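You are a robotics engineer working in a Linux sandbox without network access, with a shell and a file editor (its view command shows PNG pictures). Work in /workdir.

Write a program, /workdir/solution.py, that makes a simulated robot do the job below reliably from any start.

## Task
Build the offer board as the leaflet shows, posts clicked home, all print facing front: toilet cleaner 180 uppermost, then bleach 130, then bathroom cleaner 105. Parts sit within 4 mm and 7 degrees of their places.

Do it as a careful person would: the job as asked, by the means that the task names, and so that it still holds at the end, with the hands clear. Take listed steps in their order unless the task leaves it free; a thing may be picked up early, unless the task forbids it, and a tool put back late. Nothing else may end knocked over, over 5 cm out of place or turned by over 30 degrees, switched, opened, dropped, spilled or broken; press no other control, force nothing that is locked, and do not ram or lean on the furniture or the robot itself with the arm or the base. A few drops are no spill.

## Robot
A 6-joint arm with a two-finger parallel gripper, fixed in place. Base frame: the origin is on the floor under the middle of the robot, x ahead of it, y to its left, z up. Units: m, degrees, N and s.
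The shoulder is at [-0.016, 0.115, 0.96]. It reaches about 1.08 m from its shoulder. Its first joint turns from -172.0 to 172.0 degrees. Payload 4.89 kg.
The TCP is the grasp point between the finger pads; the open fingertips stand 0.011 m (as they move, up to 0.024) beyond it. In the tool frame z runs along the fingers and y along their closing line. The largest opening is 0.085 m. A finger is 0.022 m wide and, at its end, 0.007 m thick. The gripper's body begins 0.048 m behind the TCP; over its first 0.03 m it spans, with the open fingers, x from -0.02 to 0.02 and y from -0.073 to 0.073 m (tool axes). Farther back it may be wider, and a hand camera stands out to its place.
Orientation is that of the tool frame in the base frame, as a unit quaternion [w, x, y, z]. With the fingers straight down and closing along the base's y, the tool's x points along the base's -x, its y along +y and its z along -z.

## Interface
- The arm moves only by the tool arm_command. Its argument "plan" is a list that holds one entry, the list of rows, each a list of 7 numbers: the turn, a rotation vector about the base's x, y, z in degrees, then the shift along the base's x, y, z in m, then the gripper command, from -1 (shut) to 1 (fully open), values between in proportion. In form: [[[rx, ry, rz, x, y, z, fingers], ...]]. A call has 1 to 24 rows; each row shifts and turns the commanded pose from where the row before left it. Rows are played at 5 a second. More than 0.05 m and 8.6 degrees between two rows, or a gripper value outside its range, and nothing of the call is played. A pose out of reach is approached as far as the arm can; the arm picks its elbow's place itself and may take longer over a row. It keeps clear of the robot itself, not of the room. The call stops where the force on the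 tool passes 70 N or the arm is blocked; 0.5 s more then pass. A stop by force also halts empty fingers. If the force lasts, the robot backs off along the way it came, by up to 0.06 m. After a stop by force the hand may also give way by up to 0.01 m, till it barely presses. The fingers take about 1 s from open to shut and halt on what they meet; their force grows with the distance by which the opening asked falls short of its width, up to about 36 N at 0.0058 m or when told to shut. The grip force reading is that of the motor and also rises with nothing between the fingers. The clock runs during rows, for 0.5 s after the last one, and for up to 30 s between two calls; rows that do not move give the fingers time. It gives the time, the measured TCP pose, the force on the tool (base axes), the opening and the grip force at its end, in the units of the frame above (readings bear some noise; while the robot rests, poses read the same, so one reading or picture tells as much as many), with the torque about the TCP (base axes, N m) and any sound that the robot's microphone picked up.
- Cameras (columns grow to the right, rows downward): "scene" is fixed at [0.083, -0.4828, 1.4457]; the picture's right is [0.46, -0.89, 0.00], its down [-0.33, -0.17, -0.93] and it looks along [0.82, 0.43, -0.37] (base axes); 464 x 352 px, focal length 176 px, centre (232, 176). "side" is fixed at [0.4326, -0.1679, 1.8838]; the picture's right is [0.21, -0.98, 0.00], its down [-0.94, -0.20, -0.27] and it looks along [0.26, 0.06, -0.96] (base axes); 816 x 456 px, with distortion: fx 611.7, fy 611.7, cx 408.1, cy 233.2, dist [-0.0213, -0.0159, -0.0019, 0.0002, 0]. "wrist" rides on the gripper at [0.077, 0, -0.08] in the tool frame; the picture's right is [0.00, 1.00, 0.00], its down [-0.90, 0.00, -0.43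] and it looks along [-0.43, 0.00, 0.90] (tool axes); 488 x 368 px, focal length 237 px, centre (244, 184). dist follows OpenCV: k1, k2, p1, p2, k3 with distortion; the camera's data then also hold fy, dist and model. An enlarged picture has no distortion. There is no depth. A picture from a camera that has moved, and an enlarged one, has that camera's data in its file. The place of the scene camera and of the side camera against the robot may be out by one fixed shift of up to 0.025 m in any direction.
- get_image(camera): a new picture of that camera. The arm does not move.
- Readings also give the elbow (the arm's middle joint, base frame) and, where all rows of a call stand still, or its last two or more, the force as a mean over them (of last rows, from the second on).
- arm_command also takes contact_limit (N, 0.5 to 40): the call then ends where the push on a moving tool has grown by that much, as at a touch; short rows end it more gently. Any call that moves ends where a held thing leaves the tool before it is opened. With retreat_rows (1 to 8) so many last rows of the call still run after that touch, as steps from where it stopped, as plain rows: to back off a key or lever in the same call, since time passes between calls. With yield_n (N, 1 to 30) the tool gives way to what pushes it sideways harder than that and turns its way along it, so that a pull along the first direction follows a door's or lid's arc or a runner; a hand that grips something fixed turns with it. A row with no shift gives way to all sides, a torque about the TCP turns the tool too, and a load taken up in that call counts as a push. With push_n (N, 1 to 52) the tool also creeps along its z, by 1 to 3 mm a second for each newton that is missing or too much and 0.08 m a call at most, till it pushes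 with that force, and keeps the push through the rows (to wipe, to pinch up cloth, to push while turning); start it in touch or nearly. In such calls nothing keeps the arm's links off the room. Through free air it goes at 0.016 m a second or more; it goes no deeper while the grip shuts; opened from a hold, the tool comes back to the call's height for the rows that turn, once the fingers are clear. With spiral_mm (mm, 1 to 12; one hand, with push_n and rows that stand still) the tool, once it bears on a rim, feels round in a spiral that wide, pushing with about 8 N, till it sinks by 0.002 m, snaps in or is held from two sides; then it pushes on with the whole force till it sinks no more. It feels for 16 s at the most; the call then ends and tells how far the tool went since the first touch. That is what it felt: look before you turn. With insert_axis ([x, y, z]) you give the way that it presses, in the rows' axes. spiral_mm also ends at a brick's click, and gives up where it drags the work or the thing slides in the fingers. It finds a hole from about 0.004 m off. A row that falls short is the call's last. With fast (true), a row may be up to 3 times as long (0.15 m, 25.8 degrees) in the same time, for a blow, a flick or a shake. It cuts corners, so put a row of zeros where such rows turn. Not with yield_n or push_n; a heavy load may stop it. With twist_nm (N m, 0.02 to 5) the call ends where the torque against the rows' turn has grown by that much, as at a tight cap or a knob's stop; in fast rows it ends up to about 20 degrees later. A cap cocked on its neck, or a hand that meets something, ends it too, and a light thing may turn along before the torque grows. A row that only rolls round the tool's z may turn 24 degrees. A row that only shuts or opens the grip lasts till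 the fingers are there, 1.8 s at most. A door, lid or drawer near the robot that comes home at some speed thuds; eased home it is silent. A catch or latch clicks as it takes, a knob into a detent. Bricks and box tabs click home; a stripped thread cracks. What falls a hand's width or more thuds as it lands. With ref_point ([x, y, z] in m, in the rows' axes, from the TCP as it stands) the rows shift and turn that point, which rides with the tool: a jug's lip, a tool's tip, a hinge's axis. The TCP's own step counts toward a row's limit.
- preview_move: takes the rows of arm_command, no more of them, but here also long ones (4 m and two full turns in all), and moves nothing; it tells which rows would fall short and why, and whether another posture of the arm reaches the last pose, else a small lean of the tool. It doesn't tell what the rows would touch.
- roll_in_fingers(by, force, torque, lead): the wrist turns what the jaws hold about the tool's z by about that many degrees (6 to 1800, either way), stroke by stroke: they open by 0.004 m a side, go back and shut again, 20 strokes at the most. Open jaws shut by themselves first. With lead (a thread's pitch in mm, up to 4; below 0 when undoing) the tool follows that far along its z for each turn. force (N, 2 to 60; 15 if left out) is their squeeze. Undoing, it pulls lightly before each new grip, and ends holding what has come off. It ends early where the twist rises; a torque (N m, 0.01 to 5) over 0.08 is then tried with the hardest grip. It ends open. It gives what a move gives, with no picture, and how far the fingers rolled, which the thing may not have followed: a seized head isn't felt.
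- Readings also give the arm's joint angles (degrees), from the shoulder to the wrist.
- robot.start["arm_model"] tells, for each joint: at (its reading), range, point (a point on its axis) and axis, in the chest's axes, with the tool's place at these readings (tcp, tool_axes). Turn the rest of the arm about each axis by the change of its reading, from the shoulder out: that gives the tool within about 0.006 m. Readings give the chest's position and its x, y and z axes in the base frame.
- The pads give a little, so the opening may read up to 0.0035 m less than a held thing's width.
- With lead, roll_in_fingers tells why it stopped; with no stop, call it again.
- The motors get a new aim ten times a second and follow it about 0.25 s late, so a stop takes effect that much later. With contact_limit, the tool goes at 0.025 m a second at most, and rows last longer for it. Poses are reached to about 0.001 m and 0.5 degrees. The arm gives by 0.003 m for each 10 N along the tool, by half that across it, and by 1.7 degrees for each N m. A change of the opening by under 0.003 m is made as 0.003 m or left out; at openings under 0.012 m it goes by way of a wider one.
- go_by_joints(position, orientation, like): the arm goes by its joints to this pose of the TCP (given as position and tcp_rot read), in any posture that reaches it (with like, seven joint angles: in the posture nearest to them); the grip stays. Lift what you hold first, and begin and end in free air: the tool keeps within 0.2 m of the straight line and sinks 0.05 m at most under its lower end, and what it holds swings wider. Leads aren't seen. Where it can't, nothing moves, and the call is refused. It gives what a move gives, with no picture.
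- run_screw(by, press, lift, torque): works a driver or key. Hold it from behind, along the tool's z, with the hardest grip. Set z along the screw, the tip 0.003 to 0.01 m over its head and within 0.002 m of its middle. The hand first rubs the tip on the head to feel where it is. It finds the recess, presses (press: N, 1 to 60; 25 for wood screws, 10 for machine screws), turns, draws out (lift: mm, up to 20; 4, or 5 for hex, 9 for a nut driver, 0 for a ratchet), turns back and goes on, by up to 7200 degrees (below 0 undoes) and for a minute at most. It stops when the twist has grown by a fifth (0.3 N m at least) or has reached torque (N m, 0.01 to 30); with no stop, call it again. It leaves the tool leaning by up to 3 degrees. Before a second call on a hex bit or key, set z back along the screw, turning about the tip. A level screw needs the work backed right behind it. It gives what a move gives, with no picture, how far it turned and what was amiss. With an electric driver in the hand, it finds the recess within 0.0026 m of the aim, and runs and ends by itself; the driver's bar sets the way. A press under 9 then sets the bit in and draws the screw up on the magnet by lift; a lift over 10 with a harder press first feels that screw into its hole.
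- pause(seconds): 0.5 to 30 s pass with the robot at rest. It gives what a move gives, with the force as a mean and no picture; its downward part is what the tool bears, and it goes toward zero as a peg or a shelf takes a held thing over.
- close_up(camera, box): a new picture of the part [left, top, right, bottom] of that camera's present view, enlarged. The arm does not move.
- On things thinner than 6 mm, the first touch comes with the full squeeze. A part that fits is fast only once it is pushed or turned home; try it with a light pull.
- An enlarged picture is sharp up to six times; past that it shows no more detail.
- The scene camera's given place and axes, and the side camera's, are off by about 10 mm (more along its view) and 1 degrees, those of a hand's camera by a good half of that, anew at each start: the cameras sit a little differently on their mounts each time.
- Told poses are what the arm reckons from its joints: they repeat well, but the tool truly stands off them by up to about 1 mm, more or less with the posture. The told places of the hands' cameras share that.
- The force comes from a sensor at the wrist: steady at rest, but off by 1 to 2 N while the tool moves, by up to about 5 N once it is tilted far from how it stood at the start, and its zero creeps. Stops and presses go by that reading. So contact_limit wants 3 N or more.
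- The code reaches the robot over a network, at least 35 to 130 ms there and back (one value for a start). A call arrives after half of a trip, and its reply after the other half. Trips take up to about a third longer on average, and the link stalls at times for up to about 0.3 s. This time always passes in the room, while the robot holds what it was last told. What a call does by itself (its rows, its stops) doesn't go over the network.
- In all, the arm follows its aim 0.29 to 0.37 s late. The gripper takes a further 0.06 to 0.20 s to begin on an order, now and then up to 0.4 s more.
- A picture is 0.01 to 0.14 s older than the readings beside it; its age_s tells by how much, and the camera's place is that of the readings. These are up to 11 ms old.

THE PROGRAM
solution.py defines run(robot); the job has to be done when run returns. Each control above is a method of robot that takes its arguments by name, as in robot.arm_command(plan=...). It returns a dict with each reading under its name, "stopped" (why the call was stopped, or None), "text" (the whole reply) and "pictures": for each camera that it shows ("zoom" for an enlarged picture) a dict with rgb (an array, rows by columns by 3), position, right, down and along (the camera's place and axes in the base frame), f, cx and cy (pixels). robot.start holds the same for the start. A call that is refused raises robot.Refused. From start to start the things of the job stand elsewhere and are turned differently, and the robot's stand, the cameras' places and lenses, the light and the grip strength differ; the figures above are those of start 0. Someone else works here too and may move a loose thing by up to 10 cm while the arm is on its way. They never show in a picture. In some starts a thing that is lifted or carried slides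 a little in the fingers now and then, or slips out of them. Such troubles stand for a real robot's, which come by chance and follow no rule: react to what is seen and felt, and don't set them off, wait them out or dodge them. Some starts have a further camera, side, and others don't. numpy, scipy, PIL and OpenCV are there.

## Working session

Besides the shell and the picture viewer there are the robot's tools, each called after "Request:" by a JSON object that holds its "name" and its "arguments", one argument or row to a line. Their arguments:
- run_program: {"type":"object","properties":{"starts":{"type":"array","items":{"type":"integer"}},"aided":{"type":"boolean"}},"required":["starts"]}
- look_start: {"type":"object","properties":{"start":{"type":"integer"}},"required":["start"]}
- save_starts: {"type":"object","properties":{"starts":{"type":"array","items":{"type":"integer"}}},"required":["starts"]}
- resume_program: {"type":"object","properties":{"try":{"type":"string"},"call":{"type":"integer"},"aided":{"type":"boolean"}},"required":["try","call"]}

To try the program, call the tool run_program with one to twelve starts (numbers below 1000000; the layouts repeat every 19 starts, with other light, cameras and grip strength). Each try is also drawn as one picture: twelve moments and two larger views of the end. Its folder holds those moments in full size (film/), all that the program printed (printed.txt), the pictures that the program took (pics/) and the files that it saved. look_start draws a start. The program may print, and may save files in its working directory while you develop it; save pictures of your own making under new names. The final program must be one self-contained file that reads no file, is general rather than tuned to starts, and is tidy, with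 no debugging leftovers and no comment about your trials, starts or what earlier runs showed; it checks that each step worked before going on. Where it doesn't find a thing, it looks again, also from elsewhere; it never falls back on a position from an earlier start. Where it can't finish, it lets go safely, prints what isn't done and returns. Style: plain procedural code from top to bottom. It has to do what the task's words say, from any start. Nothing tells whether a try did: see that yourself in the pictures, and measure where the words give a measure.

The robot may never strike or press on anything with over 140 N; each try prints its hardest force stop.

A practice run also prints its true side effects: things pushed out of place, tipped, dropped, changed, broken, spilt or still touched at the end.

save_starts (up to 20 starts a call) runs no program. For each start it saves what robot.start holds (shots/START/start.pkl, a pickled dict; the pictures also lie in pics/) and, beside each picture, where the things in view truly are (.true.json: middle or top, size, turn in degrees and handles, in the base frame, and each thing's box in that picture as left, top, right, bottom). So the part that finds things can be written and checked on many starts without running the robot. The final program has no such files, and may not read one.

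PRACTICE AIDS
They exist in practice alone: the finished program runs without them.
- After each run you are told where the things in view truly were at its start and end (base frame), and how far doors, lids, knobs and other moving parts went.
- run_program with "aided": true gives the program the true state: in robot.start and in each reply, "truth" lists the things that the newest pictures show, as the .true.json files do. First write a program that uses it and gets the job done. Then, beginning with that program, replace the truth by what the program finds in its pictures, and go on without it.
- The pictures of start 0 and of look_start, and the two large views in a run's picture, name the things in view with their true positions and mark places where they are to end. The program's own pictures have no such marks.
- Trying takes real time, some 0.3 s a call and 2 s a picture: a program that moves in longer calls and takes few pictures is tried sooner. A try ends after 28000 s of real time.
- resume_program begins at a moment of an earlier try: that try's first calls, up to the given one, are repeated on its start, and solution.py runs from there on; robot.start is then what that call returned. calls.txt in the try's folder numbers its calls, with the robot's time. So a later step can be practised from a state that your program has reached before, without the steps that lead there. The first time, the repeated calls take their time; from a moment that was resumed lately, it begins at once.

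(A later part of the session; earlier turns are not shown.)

```bash
cd /workdir && cat src/40_fit.py src/45_calibrate.py src/50_find.py
```

```text
# ---------------------------------------------------------------- pictures and fitting shapes to them

def camera_pose(picture):
    pose = shift(*picture["position"])
    pose[:3, :3] = Rotation.from_matrix(np.c_[picture["right"], picture["down"], picture["along"]]).as_matrix()
    return pose


def as_view(picture):
    """A wrist picture with the tool pose and the finger opening at which it was taken."""
    rgb = np.asarray(picture["rgb"])
    tool = camera_pose(picture) @ inverse(job.told_mount)
    tool[:3, 3] = job.tool[:3, 3]
    return SimpleNamespace(rgb=rgb, image=np.sqrt(rgb.astype(np.float32) * 255), f=picture["f"], tool=tool,
                           centre=np.array([picture["cx"] - 0.5, picture["cy"] - 0.5]), opening=job.opening)


def project(view, points, mount=None):
    """Pixels and depths of points."""
    local = apply(inverse(view.tool @ (job.mount if mount is None else mount)), points)
    return view.centre + view.f * local[..., :2] / np.maximum(local[..., 2:], 0.01), local[..., 2]


def eye_of(view):
    return (view.tool @ job.mount)[:3, 3]


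def on_level(view, pixels, z):
    """Where the rays of these pixels meet a level plane."""
    flat = (np.asarray(pixels) - view.centre) / view.f
    rays = np.concatenate([flat, np.ones_like(flat[..., :1])], -1) @ (view.tool @ job.mount)[:3, :3].T
    return eye_of(view) + rays * (z - eye_of(view)[2]) / np.minimum(rays[..., 2:], -0.01)


def in_picture(view, pixels, border=0):
    return np.all((pixels >= border) & (pixels <= np.array(view.rgb.shape[1::-1]) - 1 - border), -1)


def snap(points=None, margin=0.01):
    """A wrist picture, enlarged to the part of it that holds the points."""
    height, width = job.lens.rgb.shape[:2]
    size = np.array([width, height], float)
    low, span = np.zeros(2), size
    if points is not None:
        job.lens.tool = job.tool
        pixels, depths = project(job.lens, np.reshape(points, (-1, 3)))
        pad = job.lens.f * margin / np.maximum(depths, 0.05)[:, None]
        first, last = np.clip((pixels - pad).min(0), 0, size), np.clip((pixels + pad).max(0), 0, size)
        span = size * np.clip(((last - first) / size).max(), 1 / 6, 1)
        low = np.clip((first + last - span) / 2, 0, size - span)
    reply = job.robot.close_up(camera="wrist", box=[*low.tolist(), *(low + span).tolist()])
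    return as_view(reply["pictures"]["zoom"])


def edge_points(model, pose, view, blockers):
    """Points (in the part's axes) on the edges that show, their picture normals and their weights."""
    depth = max(project(view, apply(pose, model.middle))[1], 0.08)
    ways = model.edges[:, 1] - model.edges[:, 0]
    counts = np.clip(np.linalg.norm(ways, axis=1) * view.f / depth / 7, 3, 150).astype(int)
    edge = np.repeat(np.arange(len(counts)), counts)
    shares = np.concatenate([(np.arange(n) + 1) / (n + 1) for n in counts])
    points = model.edges[edge, 0] + shares[:, None] * ways[edge]
    world = apply(pose, points)
    pixels, depths = project(view, world)
    along = project(view, apply(pose, points + 1e-3 * ways[edge]))[0] - pixels
    length = np.linalg.norm(along, axis=1)
    keep = np.nonzero(in_picture(view, pixels, 5) & (depths > 0.03) & (length > 0.005))[0]
    solids = joined(placed(pose, model.boxes), blockers, placed(view.tool, hand_boxes(view.opening)[:-2]))
    keep = keep[~hidden(eye_of(view), world[keep], solids)]
    keep = keep[::1 + len(keep) // 450]
    normals = along[keep, ::-1] * (-1, 1) / length[keep, None]
    per_edge = np.bincount(edge[keep], minlength=len(counts))[edge[keep]]
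    return points[keep], normals, per_edge ** -0.5


def colour_steps(view, pixels, normals, reach):
    """The offsets (px) and strengths (0 to 1) of the clearest colour steps along each normal."""
    offsets = np.arange(-reach - 3, reach + 4, dtype=np.float32)
    tangents = normals[:, ::-1] * (1, -1)
    profile = 0
    for side in (-2, -1, 0, 1, 2):
        grid = ((pixels + side * tangents)[:, None] + offsets[:, None] * normals[:, None]).astype(np.float32)
        profile = profile + cv2.remap(view.image, grid, None, cv2.INTER_LINEAR, borderMode=cv2.BORDER_REPLICATE) / 5
    slope = np.linalg.norm(gaussian_filter1d(profile, 0.9, axis=1, order=1), axis=2)
    noise = max(np.percentile(slope, 25), 0.25)
    before, here, after = slope[:, 2:-4], slope[:, 3:-3], slope[:, 4:-2]
    peaks = np.where((here > before) & (here >= after), np.maximum(here - 2.5 * noise, 0), 0)
    places = offsets[3:-3] + 0.5 * (before - after) / np.minimum(before - 2 * here + after, -1e-6)
    best = np.argsort(-peaks, axis=1)[:, :7]
    peaks = np.take_along_axis(peaks, best, 1)
    return np.take_along_axis(places, best, 1), peaks / (peaks + 2.5 * noise + 0.5)


def fit_shape(model, pose, views, doubt, blockers=joined(), pivot=None):
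    """Moves a shape till its edges lie on the colour steps of the views.

    doubt holds the expected errors of the pose: three shifts (mm) and three turns (degrees) about
    the pivot frame, by default level at the part's middle. The result has the pose, the share of
    the shown edges that found a step (support) and the matches for each view.
    """
    pivot = shift(*apply(pose, model.middle)) if pivot is None else pivot
    sigma = np.r_[np.array(doubt[:3]) / 1000, np.radians(doubt[3:])]
    held_at = inverse(pivot) @ pose
    random, state = np.random.default_rng(0), np.zeros(6)
    result = SimpleNamespace(pose=pose, support=0.0, evidence=0.0, matches=[])
    for breadth, tries in ((1.0, 400), (0.3, 60), (0.05, 1)):
        pose = nudged(pivot, state * sigma) @ held_at
        rows, sampled = [], []
        for view in views:
            points, normals, weights = edge_points(model, pose, view, blockers)
            if len(points) < 3:
                continue
            pixels, depths = project(view, apply(pose, points))
            moved = [apply(nudged(pivot, (state + 0.01 * e) * sigma) @ held_at, points) for e in np.eye(6)]
            slopes = ((project(view, np.array(moved))[0] - pixels) * normals).sum(2).T / 0.01
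            spread = np.linalg.norm(slopes, axis=1) * breadth
            reach = int(np.clip(2.5 * np.percentile(spread, 90) + 4, 6, 60))
            blur = np.maximum(0.8, (0.00015 if len(views) > 1 else 0.00005) * view.f / depths)
            rows.append((slopes, weights, blur, spread, *colour_steps(view, pixels, normals, reach)))
            sampled.append((view, points, pixels, normals))
        if not rows:
            return result
        slopes, weights, blur, spread, places, strengths = map(np.concatenate, zip(*rows))
        steps = random.normal(size=(tries, 6)) * breadth * np.linspace(0, 1.3, tries)[:, None]
        for k, loose in enumerate((0.3, 0.2, 0.12, 0.07, 0.04, 0.02, 0.01, 0, 0, 0)):
            width = blur + loose * spread
            misses = places - (steps @ slopes.T)[:, :, None]
            fits = strengths * np.exp(-0.5 * (misses / width[:, None]) ** 2)
            nearest = fits.argmax(2)[:, :, None]
            fits, misses = np.take_along_axis(fits, nearest, 2)[..., 0], np.take_along_axis(misses, nearest, 2)[..., 0]
            scores = fits @ weights - 0.5 * ((state + steps) ** 2).sum(1)
            order = np.argsort(-scores)[:max(1, len(steps) * 2 // 3) if k > 1 else None]
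            steps, fits, misses = steps[order], fits[order], misses[order]
            pull = (fits * weights / width ** 2)[:, :, None] * slopes
            normal = pull.transpose(0, 2, 1) @ slopes + np.eye(6)
            steps = steps + np.linalg.solve(normal, ((pull * misses[:, :, None]).sum(1) - state - steps)[..., None])[..., 0]
        state = state + steps[0]
    result.pose = nudged(pivot, state * sigma) @ held_at
    result.support, result.evidence = float(fits[0] @ weights / weights.sum()), float((fits[0] - 0.3) @ weights)
    found = misses[0] + slopes @ steps[0]
    for view, points, pixels, normals in sampled:
        count = len(points)
        good = fits[0, :count] > 0.3
        result.matches.append((view, points[good], (pixels + found[:count, None] * normals)[good], normals[good]))
        found, fits = found[count:], fits[:, count:]
    return result


def best_fit(model, seeds, views, doubt, blockers=joined()):
    """The best of the fits from several first guesses, fitted once more."""
    best = max((fit_shape(model, seed, views, doubt, blockers) for seed in seeds), key=lambda fit: fit.evidence)
    return fit_shape(model, best.pose, views, np.minimum(doubt, 2), blockers)


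def calibrate(base, views):
    """Finds the base's pose and the camera's true seat on the hand from views on all sides."""
    told, start, state = job.mount, base, np.zeros(12)
    sigma = np.array([0.05] * 3 + [0.1] * 3 + [0.006] * 3 + [0.012] * 3)
    for doubt in ((8, 8, 8, 1, 1, 2), (2, 2, 2, 0.3, 0.3, 0.5), (0.7, 0.7, 0.7, 0.2, 0.2, 0.2)):
        fits = [fit_shape(SHAPES["base"], base, [view], doubt) for view in views]
        matches = [match for fit in fits for match in fit.matches]

        def misses(state):
            pose, mount = nudged(start, state[:6]), nudged(told, state[6:])
            return np.concatenate([state / sigma] + [
                ((project(view, apply(pose, points), mount)[0] - pixels) * normals).sum(1)
                for view, points, pixels, normals in matches])

        solved = least_squares(misses, state, loss="soft_l1", x_scale=sigma)
        state = solved.x
        base, job.mount = nudged(start, state[:6]), nudged(told, state[6:])
    return base, min(fit.support for fit in fits), float(np.median(np.abs(solved.fun)))


# ---------------------------------------------------------------- colours and print

WOOD = np.array([0.17, -0.27])


def colour_logs(view):
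    """Pictures of the log ratios of red and of blue to green, and of the log brightness."""
    logs = np.log(cv2.GaussianBlur(view.rgb.astype(np.float32), (0, 0), 0.8) + 4)
    return logs[..., 0] - logs[..., 1], logs[..., 2] - logs[..., 1], logs.mean(2)


def likeness(view, colour):
    """How well each pixel suits a colour, from 0 to 1, judged against the wood of the tray."""
    red, blue, light = colour_logs(view)
    red, blue = red - job.cast[0], blue - job.cast[1]
    wood = np.hypot(red - WOOD[0], blue - WOOD[1]) < 0.12
    light -= np.median(light[wood]) if wood.mean() > 0.05 else np.median(light)
    plain = (np.hypot(red, blue) < 0.25) & ~wood
    scarlet = (red > 0.55) & (blue > -0.8 * red)
    suits = {"red": scarlet, "orange": (red > 0.3) & (blue < -0.36) & ~scarlet,
             "yellow": (blue < -0.45) & (red < 0.15) & (red > -0.3), "teal": (red < -0.3) & (blue > 0.35 * red),
             "blue": (blue > 0.22) & (blue > -0.6 * red), "dark": plain * np.clip(0.2 - 1.3 * light, 0, 1),
             "white": plain * (red > -0.09) * np.clip(0.4 + 1.5 * light, 0, 1) + scarlet,
             "grey": plain * (red > -0.07) * np.clip(1.5 + 2 * light, 0, 1)}[colour]
    return cv2.morphologyEx(suits.astype(np.float32), cv2.MORPH_CLOSE, np.ones((3, 3)))


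def sample(picture, pixels, outside=0.0):
    grid = np.reshape(pixels, (-1, pixels.shape[-2], 2)).astype(np.float32)
    return cv2.remap(picture, grid, None, cv2.INTER_LINEAR, borderValue=outside).reshape(pixels.shape[:-1])


def print_field(part, pose, views):
    """The redness of the part's front, 2 px a mm, from the view that shows it best; None if none does."""
    half, low, high = PRINT_FIELDS[part.kind]
    y, z = np.meshgrid(np.arange(half, -half, -0.0005), np.arange(high, low, -0.0005))
    points = apply(pose, np.stack([np.full_like(y, -0.0024), y, z], -1))
    probes, best, field = points[::8, ::8].reshape(-1, 3), 0.0, None
    for view in views:
        way = eye_of(view) - probes.mean(0)
        facing = -way @ pose[:3, 0] / np.linalg.norm(way)
        screens = joined(solids(part), placed(view.tool, hand_boxes(view.opening)[:-2]))
        shown = in_picture(view, project(view, probes)[0]) & ~hidden(eye_of(view), probes, screens)
        detail = facing * view.f / np.linalg.norm(way)
        if facing > 0.25 and shown.mean() > 0.8 and detail > best:
            best, field = detail, sample(colour_logs(view)[0], project(view, points)[0])
    return field


def digit_match(field, digit):
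    """How well the front of a tile shows this digit, the right way up."""
    pattern = cv2.GaussianBlur(cv2.resize(DIGITS[digit], None, fx=4, fy=4), (0, 0), 1.5)
    return float(cv2.matchTemplate(field, pattern, cv2.TM_CCOEFF_NORMED).max())


def print_score(part, pose, views):
    """How well the print that shows, or a blank back, bears out this pose: above 0 if it does."""
    front, back = print_field(part, pose, views), print_field(part, pose @ turn(z=180), views)
    score = 0.0 if back is None else np.clip(0.2 - 2 * back.std(), -0.5, 0.1)
    if front is not None:
        score += np.clip(4 * front.std() - 0.5, -0.5, 0.3) + (digit_match(front, part.digit) - 0.5 if part.digit else 0)
    return score


# ---------------------------------------------------------------- finding a part in pictures

def silhouette(view, boxes):
    mask = np.zeros(view.rgb.shape[:2], np.uint8)
    for pixels in project(view, corners(boxes))[0]:
        cv2.fillConvexPoly(mask, cv2.convexHull(np.round(np.clip(pixels, -9000, 9000)).astype(np.int32)), 1)
    return cv2.dilate(mask, np.ones((3, 3))) > 0


def unexplained(part, view):
    """The likeness to the part's colour; middling where the hand or a like part is known to be."""
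    alike = [placed(other.pose, other.shape.boxes) for other in known_parts(part)
             if other.colour == part.colour or {other.colour, part.colour} == {"white", "red"}]
    known = silhouette(view, joined(placed(view.tool, hand_boxes(view.opening)[:9]), *alike))
    return np.where(known, 0.3, likeness(view, part.colour)).astype(np.float32)


def edge_maps(view, scale):
    """Eight small pictures of how near a sharp edge runs, one for each direction."""
    image = cv2.resize(view.image, None, fx=scale, fy=scale, interpolation=cv2.INTER_AREA)
    sharp = cv2.GaussianBlur(image, (0, 0), 0.7) - cv2.GaussianBlur(image, (0, 0), 2.5)
    down, right = np.gradient(sharp, axis=(0, 1))
    steps = np.array([np.linalg.norm(np.cos(a) * down - np.sin(a) * right, axis=2) for a in np.arange(8) * np.pi / 8])
    strength = np.maximum(steps.max(0) - 2 * np.median(steps), 0)
    maps = strength / (strength + 2.5) * (steps / (steps.max(0) + 1e-6)) ** 8
    return np.array([cv2.GaussianBlur(cv2.dilate(m.astype(np.float32), np.ones((2, 2))), (0, 0), 1) for m in maps])


def inner_points(model, count=40):
    random = np.random.default_rng(0)
    boxes = model.boxes[np.arange(count) % len(model.boxes)]
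    spread = np.sin(random.uniform(-1.3, 1.3, (count, 3))) * boxes[:, :, 4]
    return boxes[:, :, 3] + np.einsum("nij,nj->ni", boxes[:, :, :3], spread)


def judge_for(part, views, inks, spot):
    """A quick function that rates many poses of the part near a spot by colour and edges."""
    model, random = part.shape, np.random.default_rng(0)
    ways = model.edges[:, 1] - model.edges[:, 0]
    lengths = np.linalg.norm(ways, axis=1)
    edge = random.choice(len(ways), 90, p=lengths ** 0.7 / (lengths ** 0.7).sum())
    points = model.edges[edge, 0] + random.uniform(0.1, 0.9, (90, 1)) * ways[edge]
    points = np.c_[np.r_[points, points + 0.01 * ways[edge], inner_points(model)], np.ones(220)].T.astype(np.float32)
    sides = Rotation.random(200, random_state=0).apply(UP)
    shows = ~np.array([hidden(model.middle + 0.4 * side, points[:3, :90].T, model.boxes) for side in sides])
    scales = [min(1.0, np.linalg.norm(eye_of(view) - spot) / view.f / (0.0007 + model.size / 200)) for view in views]
    maps = [edge_maps(view, scale) for view, scale in zip(views, scales)]

    def judge(poses):
        total = 0.0
        for view, ink, scale, edges in zip(views, inks, scales, maps):
            local = (inverse(view.tool @ job.mount) @ poses)[:, :3].astype(np.float32) @ points
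            u, v = (view.f * local[:, k] / np.maximum(local[:, 2], 0.01) + view.centre[k] for k in (0, 1))
            heading = np.arctan2(v[:, 90:180] - v[:, :90], u[:, 90:180] - u[:, :90])
            column, row = ((w[:, :90] + 0.5) * scale for w in (u, v))
            seen = (column > 0) & (column < edges.shape[2]) & (row > 0) & (row < edges.shape[1])
            toward = np.einsum("nij,ni->nj", poses[:, :3, :3], eye_of(view) - poses[:, :3] @ np.r_[model.middle, 1])
            found = edges[np.round(heading * 8 / np.pi).astype(int) % 8, (row * seen).astype(int),
                          (column * seen).astype(int)]
            total += ((found - 0.2) * seen * shows[(toward @ sides.T).argmax(1)]).mean(1) * 2
            total += sample(ink, np.stack([u[:, 180:], v[:, 180:]], -1), 0.3).mean(1) - 0.3
        return total / len(views)

    return judge


def likely_spots(part, views, inks, near, reach):
    """Points over the table, within reach of near, where the part's colour shows in the views."""
    x, y = np.meshgrid(np.arange(-0.28, 0.17, 0.003), np.arange(-0.6, 0.6, 0.003), indexing="ij")
    points = apply(job.tray, np.stack([x, y, 0 * x], -1))
    points[..., 2] = level_at(points) + (0.004 if part.kind in ("tile", "star") else 0.012)
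    pixels = [project(view, points)[0] for view in views]
    shown = sum(in_picture(view, p) for view, p in zip(views, pixels))
    share = sum(sample(ink, p) for ink, p in zip(inks, pixels)) / np.maximum(shown, 1.5)
    width = 2.5 + part.shape.size * 10
    share = cv2.GaussianBlur(share, (0, 0), width) - 0.7 * cv2.GaussianBlur(share, (0, 0), 3 * width)
    share[np.linalg.norm(points[..., :2] - near[:2], axis=2) > reach] = 0
    spots = []
    while share.max() > 0.08 and len(spots) < 5:
        spots.append(points[np.unravel_index(share.argmax(), share.shape)].copy())
        share[np.linalg.norm(points[..., :2] - spots[-1][:2], axis=2) < min(0.6 * part.shape.size, 0.06)] = 0
    return spots


def with_middles(model, rotations, middles):
    poses = np.tile(np.eye(4), (len(middles), 1, 1))
    poses[:, :3, :3], poses[:, :3, 3] = rotations, middles - rotations @ model.middle
    return poses


def laid_down(model, poses):
    """The poses raised or lowered till the shape touches the floor."""
    points = np.r_[corners(model.boxes).reshape(-1, 3), inner_points(model, 20)] @ poses[:, :3, :3].transpose(0, 2, 1)
    points += poses[:, None, :3, 3]
    poses = poses.copy()
    poses[:, 2, 3] += (level_at(points) - points[..., 2]).max(1)
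    return poses


def rough_poses(part, views, inks, spot):
    """The best-rated poses near a spot, from a random search that starts from each way of lying."""
    model, random, judge = part.shape, np.random.default_rng(0), judge_for(part, views, inks, spot)
    found = []
    for rest in RESTS[part.kind]:
        tilts = random.normal(size=(1500, 3)) * (14, 14, 0) * (random.random((1500, 1)) < 0.5)
        tilts = Rotation.from_rotvec(tilts * (1, min(1, 0.05 / model.size), 1)[:3], degrees=True).as_matrix()
        yaws = Rotation.from_rotvec(random.uniform(0, 2 * np.pi, (1500, 1)) * UP).as_matrix()
        middles = spot + random.normal(size=(1500, 3)) * 0.003
        middles += (yaws @ rest[:3, :3] @ (random.normal(size=(1500, 3, 1)) * model.boxes[0, :, 4:] * 0.3))[..., 0]
        poses = laid_down(model, with_middles(model, yaws @ tilts[:, [1, 0, 2]][:, :, [1, 0, 2]] @ rest[:3, :3], middles))
        poses = poses[np.argsort(-judge(poses))[:16]]
        for breadth in np.geomspace(1, 0.2, 10):
            steps = random.normal(size=(len(poses), 24, 6)) * (random.random((len(poses), 24, 6)) < 0.5) * breadth
            steps[:, 0] = 0
            arms = np.maximum(model.boxes[0, [1, 2, 0], 4], model.boxes[0, [2, 0, 1], 4])
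            stride = 0.003 + model.size / 50
            turns = Rotation.from_rotvec((steps[..., 3:] * np.minimum(stride / arms, 0.25)).reshape(-1, 3)).as_matrix()
            parents = np.repeat(poses, 24, 0)
            tried = with_middles(model, parents[:, :3, :3] @ turns,
                                 parents[:, :3] @ np.r_[model.middle, 1] + stride * steps[..., :3].reshape(-1, 3))
            ratings = judge(tried).reshape(len(poses), 24)
            order = np.argsort(-ratings.max(1))[:max(4, len(poses) * 5 // 6)]
            poses = tried[order * 24 + ratings.argmax(1)[order]]
        found += zip(ratings.max(1)[order], poses)
    return found


def colour_share(part, pose, views, inks):
    """The mean likeness to the part's colour where it would show."""
    points, shares = apply(pose, inner_points(part.shape, 120)), []
    for view, ink in zip(views, inks):
        pixels = project(view, points)[0]
        screens = joined(part_boxes(part), placed(view.tool, hand_boxes(view.opening)[:-2]))
        shares.append(sample(ink, pixels)[in_picture(view, pixels) & ~hidden(eye_of(view), points, screens)])
    return float(np.concatenate(shares).mean()) if sum(map(len, shares)) > 10 else 0.0


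def views_of(spot, views):
    return [k for k, view in enumerate(views) if in_picture(view, project(view, spot)[0], 8)]


def find(part, views, near, reach):
    """Fits of the part to the views within reach of a point, the best first."""
    inks, rough = [unexplained(part, view) for view in views], []
    for spot in likely_spots(part, views, inks, near, reach):
        shown = views_of(spot, views)
        if len(shown) > 1:
            rough += rough_poses(part, [views[k] for k in shown], [inks[k] for k in shown], spot)
    fits, taken = [], []
    for rating, pose in sorted(rough, key=lambda found: -found[0]):
        points = points_of(part, pose)
        if len(fits) < 5 and all(np.linalg.norm(points[:, None] - other, axis=2).min(1).max() > 0.005 for other in taken):
            taken.append(points)
            fit = fit_shape(part.shape, pose, views, (2, 2, 2, 4, 4, 4), solids(part))
            fit.share, fit.rating = colour_share(part, fit.pose, views, inks), rating
            fits.append(fit)
    return sorted(fits, key=lambda fit: -fit.evidence * fit.share)
```

```bash
cd /workdir && cat src/55_survey.py src/60_grip.py src/70_handle.py src/80_main.py
```

```text
# ---------------------------------------------------------------- surveying the table

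# Views of the tray: the y of the point looked at, the heading, the slope and the distance.
SWEEP = [(0.29, 0, 10, 0.46), (0.29, 0, 38, 0.42), (0, 0, 38, 0.42), (0, 0, 10, 0.46), (-0.29, 0, 10, 0.46),
         (-0.27, 0, 38, 0.42)]
AROUND_BASE = [(0, 85, 15, 0.37), (0.111, 85, 12, 0.22), (-0.111, 0, 20, 0.22), (-0.111, -85, 12, 0.22),
               (0.111, -85, 12, 0.22), (0, -85, 15, 0.37)]
TRAY_SHAPE = shape(joined(TRAY, SHAPES["base"].boxes), box_edges(TRAY[:2]), SHAPES["base"].edges)


def fit_tray(view):
    """The best fit of the tray to the largest patch of wood in a view, or None."""
    red, blue, _ = colour_logs(view)
    warm = (red - blue > np.median(red - blue) + 0.3).astype(np.uint8)
    warm = cv2.morphologyEx(cv2.morphologyEx(warm, cv2.MORPH_CLOSE, np.ones((5, 5))), cv2.MORPH_OPEN, np.ones((9, 9)))
    count, labels, stats, _ = cv2.connectedComponentsWithStats(warm)
    if count < 2:
        return None
    wood = labels == 1 + stats[1:, cv2.CC_STAT_AREA].argmax()
    job.cast = np.array([np.median(red[wood]), np.median(blue[wood])]) - WOOD
    seeds = []
    for level in np.arange(0.62, 0.92, 0.03):
        patch = on_level(view, np.argwhere(wood)[:, ::-1], level)[:, :2]
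        (x, y), _, heading = cv2.minAreaRect(patch.astype(np.float32))
        seeds.append(shift(x, y, level) @ turn(z=(heading + 45) % 90 - 45) @ shift(0.04, 0, -TRAY_TOP))
    first = best_fit(TRAY_SHAPE, seeds, [view], (20, 25, 20, 0.5, 0.5, 3))
    return best_fit(TRAY_SHAPE, [first.pose @ shift(y=y) for y in np.arange(-4, 5) * 0.03], [view], (10, 20, 10, 0.5, 0.5, 1))


def levelled(pose):
    return shift(*pose[:3, 3]) @ turn(z=np.degrees(np.arctan2(-pose[0, 1], pose[1, 1])))


def find_tray():
    """Looks for the tray from high above: ahead first, then to the sides and farther out."""
    for pan, out in ((0, 0.42), (30, 0.42), (-30, 0.42), (0, 0.55)):
        travel(turn(z=pan) @ shift(out, 0, 1.25) @ turn(y=-15) @ DOWNWARD)
        fit = fit_tray(snap())
        trace("tray", fit.pose, fit.support)
        if fit and fit.support > 0.35:
            job.tray = levelled(fit.pose)
            return
    raise Setback("the tray is not in sight")


def go_to_view(target, yaw, slope, span):
    """Takes the camera to a view of the target, a steeper one if need be. False if there is none."""
    for tilt, offset in ((slope, 12), (slope, 0), (0.6 * slope, 12), (0.6 * slope, 0), (0.3 * slope, -8)):
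        tool = viewpoint(target, yaw, tilt, span, offset)
        if clearance([tool], carried_boxes(), obstacles()) > 0.025 and route(job.aim, tool, carried_boxes(), obstacles()):
            travel(tool)
            return True
    return False


def sweep():
    """Wide views that cover the tray and its surroundings, and enlarged ones of the base."""
    job.asked_opening, wide, of_base = FULL_OPENING, [], []
    for y, yaw, slope, span in SWEEP:
        if go_to_view(apply(job.tray, (-0.05, y, 0)), yaw, slope, span):
            wide.append(snap(corners(placed(job.tray, box(-0.27, 0.16, y - 0.2, y + 0.2, -0.03, 0.02)))))
            of_base.append(snap(points_of(job.base, job.tray), 0.02))
            if y < 0 and slope > 20:
                wide.append(snap(corners(placed(job.tray, TRAY[1:2])), 0.04))
    return wide, of_base


def measure_base(views):
    """Looks at the base from all round, which also tells how the camera sits on the hand."""
    for y, yaw, slope, span in AROUND_BASE:
        target = apply(job.base.pose, (0, y, 0))
        if go_to_view(target, yaw, slope, span):
            views = views + [snap(target, 0.06) if y else snap(points_of(job.base, job.base.pose), 0.015)]
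    job.base.pose, support, miss = calibrate(job.base.pose, views)
    trace("base", job.base.pose, inverse(job.told_mount) @ job.mount, support, miss, len(views))
    job.base.home = True
    return views


# ---------------------------------------------------------------- choosing a grip

X, Y, Z = np.eye(3)

# Where the pads can pinch each kind of part: the point, the closing line, the width and a cost.
GRIP_SITES = {
    "post": [((0, 0, z), side * axis, width, cost + extra) for z, cost in ((0.19, 0), (0.15, 0.1), (0.11, 0.2))
             for axis, width, extra in ((Y, 0.024, 0), (X, 0.016, 0.2)) for side in (1, -1)],
    "panel": [((0, side * y, 0.032), side * -X, 0.004, cost + extra) for y, cost in ((0.018, 0), (0.03, 0.3))
              for side, extra in ((1, 0), (-1, 0.5))]
    + [((-0.016, y, 0.005), side * Z, 0.01, 2 + y * 10) for y in (0.0, 0.03, 0.05) for side in (1, -1)],
    "tile": [((0, 0, z), side * X, 0.004, cost) for z, cost in ((0.03, 0), (0.034, 0.3)) for side in (1, -1)]
    + [((0, 0, 0.03), side * Y, 0.026, 3) for side in (1, -1)],
    "header": [((0, y, 0.027), side * X, 0.004, 0) for y in (0.034, -0.034) for side in (1, -1)]
    + [((0, 0, 0.0495), side * Y, 0.032, 1) for side in (1, -1)],
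    "cap": [((0, 0, z) + along * np.cross(Z, axis), side * axis, width, cost + extra + 60 * abs(along))
            for axis, width, cost in ((Y, 0.032, 0), (X, 0.024, 0.1)) for z, extra in ((0.011, 0), (0.017, 0.8))
            for along in (0, 0.008, -0.008) for side in (1, -1)]
    + [((0, 0, 0.008), side * Z, 0.016, 2) for side in (1, -1)],
    "star": [((0, 0, 0.054), side * X, 0.004, 0) for side in (1, -1)]
    + [((0, 0, 0.044), side * Y, 0.06, 1) for side in (1, -1)],
}
LEANS = sorted({*range(-30, 31, 5), *range(-180, 180, 15)})
STANDOFF = 0.06


def all_grips(part):
    """The ways to hold a part, cheapest first. Each has the tool's pose in the part's axes."""
    grips = []
    for point, closing, width, cost in GRIP_SITES[part.kind]:
        straight = X if closing[2] else -Z
        frame = shift(*point)
        frame[:3, :3] = np.c_[np.cross(closing, straight), closing, straight]
        for lean in LEANS:
            tool = frame @ turn(y=lean) @ shift(z=0.007 - fingertip(width))
            if gap(placed(tool, hand_boxes(width + 0.004)), part.shape.boxes) < 0.0015:
                continue
            foot = apply(inverse(tool @ job.mount), np.zeros(3))
            unseen = not -0.7 < foot[1] / max(foot[2], 0.01) < 0.3
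            grips.append(SimpleNamespace(tool=tool, width=width, cost=cost + abs(lean) / 60 + 0.5 * unseen))
    return sorted(grips, key=lambda grip: grip.cost)


def crowding(tools, opening, things):
    """A cost for how near the robot comes to things at these tool poses; infinite if it can't go."""
    hand = hand_boxes(opening)
    fingers = joined(*[placed(tool, hand[:6]) for tool in tools])
    closest = gap(fingers, things)
    if closest < 0.0003:
        return np.inf
    body = clearance(tools, hand[6:], things)
    if body < 0.003:
        return np.inf
    beside = gap(placed(shift(z=0.005), fingers), things)
    return 100 * max(0.012 - body, 0) + 200 * max(0.004 - beside, 0) + 300 * max(0.002 - closest, 0)


def lift_height(part):
    return 0.05 if part.kind == "post" else 0.035


def picking_cost(part, pose, grip, things):
    """The cost of taking the part from this pose with the grip, and the best opening for it."""
    tool = pose @ grip.tool
    if joints_for(shift(z=lift_height(part)) @ tool) is None:
        return np.inf, 0.0
    way = [tool @ shift(z=-back) for back in (0.0, 0.02, 0.04, STANDOFF)]
    options = []
    for play_room, cost in ((0.012, 0), (0.008, 0.1), (0.005, 0.4), (0.003, 1)):
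        opening = min(grip.width + 2 * play_room, FULL_OPENING)
        if gap(placed(grip.tool, hand_boxes(opening)), part.shape.boxes) > 0.002:
            options.append((cost + crowding(way, opening, things), opening))
            if options[-1][0] < 0.2:
                break
    return min(options, default=(np.inf, 0.0))


def release_opening(grip):
    return grip.width + 0.005


def drawn_back(tool, by):
    """The tool pose clear of a part that was let go: straight up if the fingers point down."""
    steep = tool[2, 2] < -0.8 and abs(tool[2, 1]) < 0.3
    return shift(z=by) @ tool if steep else tool @ shift(z=-by)


def placing_cost(goal, rise, grip, things):
    """The cost of lowering a part to the goal from so high above it, and of leaving it there."""
    tool = goal @ grip.tool
    way = [shift(z=z) @ tool for z in np.linspace(0, rise, 2 + int(rise / 0.04))] + [drawn_back(tool, STANDOFF)]
    facing_robot = 0.3 * max(tool[0, 0], 0)
    return facing_robot + crowding(way, release_opening(grip), things)


def best_move(part, pose, goals, rise):
    """The cheapest way to take the part from the pose to one of the goals, or None."""
    things, best = obstacles(part), None
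    for grip in all_grips(part):
        if best and grip.cost >= best.cost:
            break
        picking, opening = picking_cost(part, pose, grip, things)
        for goal in goals if picking < np.inf else []:
            cost = grip.cost + picking + placing_cost(goal, rise, grip, things)
            if cost < (best.cost if best else np.inf):
                best = SimpleNamespace(grip=grip, opening=opening, goal=goal, cost=cost)
    return best


# ---------------------------------------------------------------- taking and fitting one part

HOVER = 0.03
SEARCH = [(0, 0), (1.3, 0), (-1.3, 0), (0, 1.5), (0, -1.5), (1.3, 1.5), (-1.3, -1.5), (1.3, -1.5), (-1.3, 1.5)]


def pick(part, move):
    """Looks at the part from just above the grip, takes it and lifts it."""
    grip, job.move, job.asked_opening = move.grip, move, move.opening
    travel(part.pose @ grip.tool @ shift(z=-STANDOFF))
    fit = fit_shape(part.shape, part.pose, [snap(points_of(part), 0.025)], (2, 2, 0.5, 0.3, 0.3, 1.5), obstacles(part))
    trace("before grip", fit.support, fit.evidence, inverse(part.pose) @ fit.pose)
    part.pose = fit.pose
    tool = part.pose @ grip.tool
    feel_to(tool @ inverse(job.tool) @ job.aim, 6)
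    trace("at grip", inverse(tool) @ job.tool)
    set_fingers(0.0)
    trace("gripped", job.opening, job.reply["gripper_force"], job.force)
    if not -0.004 < job.opening - grip.width < 0.002 or job.opening < 0.002:
        raise Setback("the fingers did not close on it as expected")
    job.in_hand = shift(*(inverse(job.tool) @ tool)[:3, 3] * (1, 0, 1)) @ inverse(grip.tool)
    job.held = part
    feel_to(shift(z=lift_height(part)) @ job.aim, 25)


def measure_in_hand(view):
    """Finds how the held part sits in the fingers; it may have slid down and turned."""
    part, pose = job.held, view.tool @ job.in_hand
    pivot = view.tool @ shift(z=fingertip(job.opening) - 0.007)
    firm = fit_shape(part.shape, pose, [view], (1, 0.5, 1, 0.5, 1, 0.5), obstacles(), pivot)
    fits = [fit_shape(part.shape, shift(z=-sunk) @ pose, [view], (2, 0.5, 3, 0.5, 4, 0.5), obstacles(), pivot)
            for sunk in (0.003, 0.009, 0.015, 0.021)]
    slid = max(fits, key=lambda fit: fit.evidence)
    moved = distance(slid.pose, pose) > 0.003 or angle(slid.pose, pose) > 3
    best = slid if moved and slid.evidence > 1.15 * firm.evidence + 1 else firm
    trace("in hand", firm.support, firm.evidence, inverse(pose) @ firm.pose, "slid" if best is slid else "", slid.support, slid.evidence, inverse(pose) @ slid.pose)
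    job.in_hand = inverse(view.tool) @ best.pose


def measure_parent(part, view):
    """Corrects the pose of what the held part goes into."""
    parent = part.parent
    blockers = joined(obstacles(parent), placed(view.tool @ job.in_hand, part.shape.boxes))
    fit = fit_shape(parent.shape, parent.pose, [view], (1, 1, 0.3, 0.15, 0.15, 0.3), blockers)
    trace("parent", fit.support, fit.evidence, inverse(parent.pose) @ fit.pose)
    move_part(parent, fit.pose)


def settle(pose):
    """Brings the held part to the pose, from a little above, again till its foot is right."""
    target = pose @ inverse(job.in_hand)
    foot = lambda: (job.tool @ job.in_hand)[:3, 3]
    if angle(job.tool, target) > 0.45:
        aim = target @ inverse(job.tool) @ job.aim
    else:
        aim = shift(*(pose[:3, 3] - foot())) @ job.aim
    for _ in range(4):
        above = shift(z=0.005) @ aim
        if not play(line(job.aim, above, 0.005) + line(above, aim, 0.003), rest=2, contact_limit=5):
            raise Setback("it touched too early")
        miss = pose[:3, 3] - foot()
        trace("settle", miss * 1000, turn_between(job.tool, target))
        if np.linalg.norm(miss[:2]) < 0.0005:
            return
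        aim = shift(*0.8 * miss) @ aim


def height_over(goal):
    return (job.tool @ job.in_hand)[2, 3] - goal[2, 3]


def press(force, free, till_click=False):
    """Pushes down in short steps, giving way sideways, till the force is reached or the hand has sunk."""
    start = job.tool[2, 3]
    for _ in range(16):
        load = job.force - free
        if load[2] > force or start - job.tool[2, 3] > 0.004 or (till_click and job.clicked):
            return
        aside = np.clip(0.00012 * load[:2] * (np.abs(load[:2]) > 2), -0.001, 0.001)
        play([shift(*aside, -0.002) @ job.aim], rest=2)
        trace("press", (job.tool[2, 3] - start) * 1000, job.force - free, job.reply["text"])


def ease_off(free):
    """Takes the push off without lifting the hand."""
    play(line(job.aim, shift(z=max(job.tool[2, 3] - job.aim[2, 3], 0)) @ job.aim, 0.004), rest=2)


def lower(goal, near_enough):
    """Lowers the held part till it bears. True if that is at the goal's height."""
    free = job.force
    for _ in range(5):
        if height_over(goal) > -0.002:
            play(line(job.aim, shift(z=-height_over(goal) - 0.004) @ job.aim, 0.004), contact_limit=4)
        stopped_at = height_over(goal)
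        trace("down", inverse(goal) @ job.tool @ job.in_hand, job.force - free, job.reply["text"])
        press(3 if stopped_at < near_enough else 8, free)
        if height_over(goal) < near_enough or height_over(goal) > stopped_at - 0.001:
            break
    ease_off(free)
    return height_over(goal) < near_enough


def let_go():
    part, job.held = job.held, None
    part.pose = job.tool @ job.in_hand
    set_fingers(release_opening(job.move.grip))
    feel_to(drawn_back(job.aim, STANDOFF), 8)


def insert(part):
    """Carries the held part over its place, lines it up and lowers it home."""
    flip = inverse(goal_of(part)) @ job.move.goal
    flip = turn(z=180) if flip[0, 0] < 0 else np.eye(4)
    goal = lambda: goal_of(part) @ flip
    travel(shift(z=part.entry + HOVER) @ goal() @ inverse(job.in_hand))
    view = snap(np.r_[points_of(part, job.tool @ job.in_hand), [apply(goal(), part.entry * UP)]], 0.015)
    measure_in_hand(view)
    measure_parent(part, view)
    for aside in SEARCH:
        settle(shift(z=part.entry + 0.004) @ goal() @ shift(*np.array(aside) / 1000))
        if lower(goal(), min(part.entry / 2, 0.005)):
            break
    else:
        raise Setback("it does not go in")
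    trace("seated", inverse(goal()) @ job.tool @ job.in_hand)
    if PRESS.get(part.kind):
        free = job.force
        press(PRESS[part.kind], free)
        ease_off(free)
    let_go()
    part.pose = goal()


def push_home(part, top, force):
    """Pushes on the top of a part with the shut fingers."""
    job.asked_opening, job.clicked = 0.0, False
    tool = job.base.pose @ DOWNWARD
    tool[:3, 3] = apply(part.pose, top) + fingertip(0) * UP
    travel(shift(z=0.025) @ tool)
    play([], rest=2)
    free = job.force
    play(line(job.aim, shift(z=-0.004) @ tool @ inverse(job.tool) @ job.aim, 0.004), contact_limit=5)
    trace("touch", (job.tool[2, 3] - tool[2, 3]) * 1000)
    press(force, free, till_click=True)
    play(line(job.aim, shift(z=0.04) @ tool, 0.008), rest=1)


def check(part):
    view = snap(points_of(part), 0.015)
    tilt = 3 if part.kind in ("tile", "star") else 0.5
    fit = fit_shape(part.shape, part.pose, [view], (0.7, 1.2, 1, 0.5, tilt, 0.7), obstacles(part), part.pose)
    trace("left", fit.support, fit.evidence, inverse(part.pose) @ fit.pose)
    if part.kind == "panel":
        part.pose = part.pose @ shift(y=(inverse(part.pose) @ fit.pose)[1, 3])
    part.home = True


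# ---------------------------------------------------------------- the job

def prepare(robot):
    """Starts the notes on the job; till the tray is found, all room low down counts as taken."""
    job.robot, job.held, job.clicked, job.asked_opening = robot, None, False, FULL_OPENING
    note(robot.start)
    job.aim = job.tool
    picture = robot.start["pictures"]["wrist"]
    job.mount = job.told_mount = inverse(job.tool) @ camera_pose(picture)
    job.lens = as_view(picture)
    job.tray, job.unexplored = shift(0.8, 0, 0.77), box(-0.5, 0.5, -0.7, 0.7, -0.1, 0.2)
    list_parts()
```

```bash
cd /workdir && cat dev.py main1.py main0.py off.py log.sh mont.py; ls runs shots; cat /tmp/f1.py /tmp/f2.py
```

```text
# ---- development hooks
import pickle as _pk, time as _tm
np.set_printoptions(suppress=True, linewidth=200, precision=2)
def fmt(T): return f"{(T[:3,3]*1000).round(1)}{turn_between(np.eye(4),T).round(1)}"
def trace(*a):
    out=[]
    for x in a:
        if isinstance(x,np.ndarray): out.append(fmt(x) if x.shape==(4,4) else str(x.round(1)))
        elif isinstance(x,float): out.append(f"{x:.3g}")
        else: out.append(' | '.join(l for l in str(x).split('\n') if l.split(':')[0] not in _SKIP))
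    print(f"[{job.calls}]",*out,flush=True)
class _Count:
    def __init__(s,r): s.r=r; s.start=r.start; s.Refused=r.Refused
    def __getattr__(s,n):
        def f(**k):
            job.calls+=1
            t=_tm.time()
            try: return getattr(s.r,n)(**k)
            finally: _T[n]=round(_T.get(n,0)+_tm.time()-t,1); _T['#'+n]=_T.get('#'+n,0)+1; _T['all']=round(_tm.time()-_t0)
        return f
_fit=fit_shape; _nfit=[0]
def fit_shape(model,pose,views,doubt,blockers=joined(),pivot=None):
    r=_fit(model,pose,views,doubt,blockers,pivot)
    if getattr(job,'dump',False):
        v=views[-1]; im=cv2.resize(v.rgb[:,:,::-1],None,fx=1.5,fy=1.5,interpolation=cv2.INTER_CUBIC)
        pts=edge_points(model,r.pose,v,blockers)[0]
        for u in project(v,apply(r.pose,pts))[0]: cv2.circle(im,tuple(map(int,((u+.5)*1.5-.5)*16)),14,(255,0,255),-1,cv2.LINE_AA,4)
        _nfit[0]+=1; cv2.putText(im,f'{job.calls} {r.support:.2f}',(5,20),0,0.6,(0,255,0),2)
        cv2.imwrite(f'fit{job.calls:03d}_{_nfit[0]:03d}.jpg',im)
    return r
_SKIP={'t','position','tcp_rot','force','mean force','wrist_torque','grip_width','gripper_force','joint angles','elbow',"joints allow a turn about the tool's z of",'chest position','chest axes'}
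_T={}; _t0=_tm.time(); RESUME=None
def checkpoint():
    d={k:v for k,v in vars(job).items() if k not in ('robot','reply')}
    _pk.dump(d,open(f'ck{job.calls:03d}.pkl','wb'))
def resumed(robot):
    if not RESUME or robot.start['t']==0: return False
    vars(job).update(_pk.load(open('/workdir/runs/'+RESUME,'rb'))); job.robot=_Count(robot)
    if 'tcp_rot' in robot.start: note(robot.start)
    for p in job.parts: p.shape=SHAPES[p.kind]
    return True
def run(robot):
    job.calls=0; prepare(_Count(robot))
    find_tray()
    job.unexplored=joined(box(-0.26,0.15,-0.55,0.55,0,0.06),box(0.03,0.09,-0.35,-0.2,0,0.21))
    wide,of_base=sweep()
    job.tray=levelled(best_fit(TRAY_SHAPE,[job.tray],wide,(10,10,10,0.5,0.5,1)).pose)
    job.base.pose=best_fit(job.base.shape,[job.tray],of_base,(6,6,6,0.5,0.5,1)).pose
    views=measure_base(of_base)
    f=fit_shape(TRAY_SHAPE,job.tray,wide,(4,4,4,0.1,0.1,0.5)); job.tray=levelled(f.pose); trace('tray',inverse(job.base.pose)@f.pose,f.support,len(wide))
    for v in wide+views: del v.image
    _pk.dump(dict(wide=wide,views=views,job={k:v for k,v in vars(job).items() if k in('tray','mount','told_mount','cast')},B=job.base.pose),open('data.pkl','wb'))
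    print(_T['all'])
PRESS={'cap':20,'star':15}
def run(robot):
    if resumed(robot): return build_all(robot)
    job.calls=0; job.robot=_Count(robot); job.held=None; job.clicked=False; note(robot.start); job.aim=job.tool; job.asked_opening=FULL_OPENING
    pic=robot.start['pictures']['wrist']
    job.told_mount=inverse(job.tool)@camera_pose(pic); job.mount=job.told_mount.copy(); job.lens=as_view(pic)
    job.parts=[]
    B=shift(0.762,-0.102,0.769); views=[]
    job.fixtures=joined(placed(B,FIXTURES),placed(B,box(0.04,0.08,-0.34,-0.2,0,0.2)),placed(B,box(-0.2,0.1,-0.4,0.4,0,0.06)))
    for y,aim,yaw,slope,span in [(0,0,0,40,.37),(0,0,-85,15,.37),(0.24,0,0,10,.42),(-0.24,0,0,10,.42),(0,0,85,15,.37),(0.111,0.111,85,12,0.22),(0.111,.111,-85,12,0.22),(-0.111,-.111,-85,12,0.22),(-0.111,-.111,0,20,0.22)]:
        T=viewpoint(apply(B,[0,y,0]),yaw,slope,span)
        try: travel(T)
        except Setback as e: print('skip',y,yaw,e); continue
        views.append(snap(corners(placed(B,SHAPES['base'].boxes)) if span>0.3 else apply(B,[[0,aim,0]]),0.015 if span>0.3 else 0.06))
    B,s,r=calibrate(B,views); trace('base',B,inverse(job.told_mount)@job.mount,s,r)
    job.fixtures=placed(B,FIXTURES); job.dump=True
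    base=job.base=new_part('base','base'); base.pose=B; base.home=True
    def add(n,k,pose,parent,seat,entry): p=new_part(n,k,parent,seat,entry); p.pose=B@pose; return p
    posts=[add('post','post',shift(0.06,y0,-0.018),base,shift(0,y,-0.014),0.014) for y0,y in zip((-0.225,-0.32),POST_Y)]
    gx=(-0.165,-0.117,-0.069); gy=(-0.185,-0.243,-0.301,-0.359); grid=[(x,y) for x in gx for y in gy]
    for i,(n,P,ts) in enumerate((('orange',shift(-0.077,0.285,-0.02),(0,4,3)),('blue',shift(0.001,0.285,-0.02),(5,7,9)),('teal',shift(-0.166,0.339,-0.02)@turn(z=-16)@shift(0.013),(11,2,10)))):
        pn=add(n,'panel',P,base,shift(z=0.05*i+0.002),0.1985-0.05*i)
        for j,t in enumerate(ts): add(f'tile{j}','tile',shift(*grid[t],-0.018),pn,shift(SLOT_X,SLOT_Y[j],0.003),0.007)
    h=add('header','header',shift(0.08,0.285,-0.018),base,shift(z=0.152),0.0485)
    add('cap','cap',shift(-0.029,-0.263,-0.02)@turn(z=-54),posts[1],shift(z=POST_LENGTH-0.008),0.008)
    add('star','star',shift(-0.15,0,-0.018),h,shift(z=0.053-0.012),0.012)
    build_all(robot)
def build_all(robot):
    for p in job.parts:
        if p.home or p.kind=='tile': continue
        checkpoint(); trace('=====',p.name); g=goal_of(p)
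        m=best_move(p,p.pose,[g]+([g@turn(z=180)] if p.kind in('post','cap') else []),p.entry+HOVER)
        trace('move',m.cost,(m.goal@m.grip.tool)[:3,0],(m.goal@m.grip.tool)[:3,2]*57.3,m.grip.tool[:3,3]*1000)
        for attempt in range(3):
            was=p.pose
            try:
                pick(p,m); insert(p)
                if p.kind=='post': push_home(p,POST_LENGTH*UP,50)
                check(p); break
            except Setback as err:
                trace(err, job.reply['text']); robot.get_image(camera='side')
                if p.pose is None: p.pose=was; continue
                print(_T); return
    checkpoint(); print(_T)
import glob,pickle,time,sys
exec(''.join(open(f).read() for f in sorted(glob.glob('/workdir/src/[0-8]*.py'))))
np.set_printoptions(suppress=True,linewidth=170,precision=4)
def told_mount():
    M=shift(0.077,0,-0.08); a=np.radians(25.455)
    M[:3,:3]=np.c_[[0,1,0],[-np.cos(a),0,-np.sin(a)],[-np.sin(a),0,np.cos(a)]]
    return M
job.told_mount=told_mount(); job.mount=job.told_mount.copy()
def oldview(f):
    p=pickle.load(open(f,'rb')); job.opening=p['grip']; job.tool=camera_pose(p)@inverse(job.told_mount); return as_view(p)
def overlay(view,items,k=1,blockers=joined()):
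    im=cv2.resize(view.rgb[:,:,::-1],None,fx=k,fy=k,interpolation=cv2.INTER_CUBIC)
    for model,T in items:
        pts,_,_=edge_points(model,T,view,blockers)
        for u in project(view,apply(T,pts))[0]: cv2.circle(im,tuple(map(int,((u+.5)*k-.5)*16)),12,(255,0,255),-1,cv2.LINE_AA,4)
    return im
def sheet(ims,cols,f='/workdir/view/a.png'):
    while len(ims)%cols: ims=ims+[ims[0]*0]
    cv2.imwrite(f,np.vstack([np.hstack(ims[i:i+cols]) for i in range(0,len(ims),cols)]))
def fmt(T): return f"{(T[:3,3]*1000).round(2)} {turn_between(np.eye(4),T).round(2)}"
import json
def truth(s):
    out={}
    for f in glob.glob(f'/workdir/shots/{s%19}/pics/*.true.json'):
        for t in json.load(open(f))['things']: out[(t['name'],tuple(t['centre']))]=t
    return list(out.values())
def load8(s):
    d=pickle.load(open(f'/workdir/runs/008_start{s}/data.pkl','rb'))
    for v in d['V'].values(): v.image=np.sqrt(v.rgb.astype(np.float32)*255); v.tool=v.tool@d['told']@inverse(job.told_mount)
    job.mount=job.told_mount.copy()
    B,su,r=calibrate(d['B'],[d['V'][k] for k in 'cal0 cal1 cal2 cal3 s0 s2'.split()])
    return d['V'],B
#!/bin/bash
grep -v "^\[.*\] lift\|truth ('figure.*0.771\|^\[.*\] away $" runs/$1*/printed.txt | sed 's/stopped in row \([0-9]*\): the force on the tool changed.*/STOP\1/; s/  */ /g' | cut -c1-170
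import sys,cv2,numpy as np,glob,os
# usage: mont.py out cols scale files...
out,cols,sc=sys.argv[1],int(sys.argv[2]),float(sys.argv[3]); fs=sys.argv[4:]
ims=[]
for f in fs:
    im=cv2.imread(f); im=cv2.resize(im,None,fx=sc,fy=sc,interpolation=cv2.INTER_AREA if sc<1 else cv2.INTER_CUBIC)
    cv2.putText(im,os.path.basename(f)[:-4],(3,13),0,0.45,(0,255,255),1); ims.append(im)
h=max(i.shape[0] for i in ims);w=max(i.shape[1] for i in ims)
rows=(len(ims)+cols-1)//cols
M=np.zeros((rows*h,cols*w,3),np.uint8)
for k,im in enumerate(ims): M[k//cols*h:k//cols*h+im.shape[0],k%cols*w:k%cols*w+im.shape[1]]=im
cv2.imwrite(out,M)
runs:
002_start1
003_start0
004_start0
005_start0
006_start0
007_start0
008_start19
008_start22
008_start23
008_start26
008_start27
008_start28
008_start30
008_start31
008_start34
008_start35
009_start0
010_start0
011_start0
012_start0
013_start0
014_start0
015_start0
016_start0
017_start0
018_start0
019_start0
020_start0
021_start41
021_start42
021_start45
021_start47

shots:
0
1
10
11
12
13
14
15
16
17
18
2
3
4
5
6
7
8
9
exec(open('/workdir/off.py').read())
D=pickle.load(open('/tmp/D8.pkl','rb'))
def setup(s):
    V,B,job.mount=D[s]; r,b,_=colour_logs(V['over']); w=r-b>np.median(r-b)+0.3
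    job.cast=np.array([np.median(r[w]),np.median(b[w])])-WOOD
    job.held=None; job.tray=B; job.unexplored=joined(); list_parts(); job.base.pose=B; job.base.home=True
    return [V[k] for k in 's0 s1 s2 s3 s4 s5'.split()],B
def err(part,pose,s):
    key={'panel':part.colour,'cap':'cap','header':'header','star':'star'}[part.kind]
    c=middle_of(part,pose); t=min([t for t in truth(s) if key in t['name']],key=lambda t:np.linalg.norm(c-t['centre']))
    return f"d={((c-t['centre'])*1000).round(1)} tilt {np.degrees(np.arccos(pose[2,2])):.0f}/{t['tilt']} yaw {(np.degrees(np.arctan2(pose[1,1],pose[0,1]))-180-t['yaw']+180)%360-180:.0f}"
if __name__=='__main__':
  for s in map(int,sys.argv[1:]):
    views,B=setup(s)
    for p in job.parts:
        if p.kind in('panel','header','star','cap'):
            t=time.time(); fits=find(p,views,B[:3,3],1)
            if not fits: print(s,p.colour,'none'); continue
            f=fits[0]; p.pose=f.pose
            print(s,p.colour,err(p,f.pose,s),f"su {f.support:.2f} sh {f.share:.2f} r {f.rating:.2f}",[round(g.evidence*g.share) for g in fits],round(time.time()-t,1))
exec(open('/workdir/off.py').read())
D=pickle.load(open('/tmp/D8.pkl','rb'))
V,B,m=D[23]; job.mount=job.told_mount
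f=fit_tray(V['over']); g=fit_shape(TRAY_SHAPE,B,[V['over']],(8,8,8,.5,.5,.5)); print(fmt(inverse(B)@g.pose),g.support,g.evidence,f.support,f.evidence)
h=fit_shape(TRAY_SHAPE,f.pose,[V['over']],(10,30,10,.5,.5,.5)); print(fmt(inverse(B)@h.pose),h.support)
sheet([overlay(V['over'],[(TRAY_SHAPE,T)],2)[150:520] for T in (f.pose,g.pose)],1)
```

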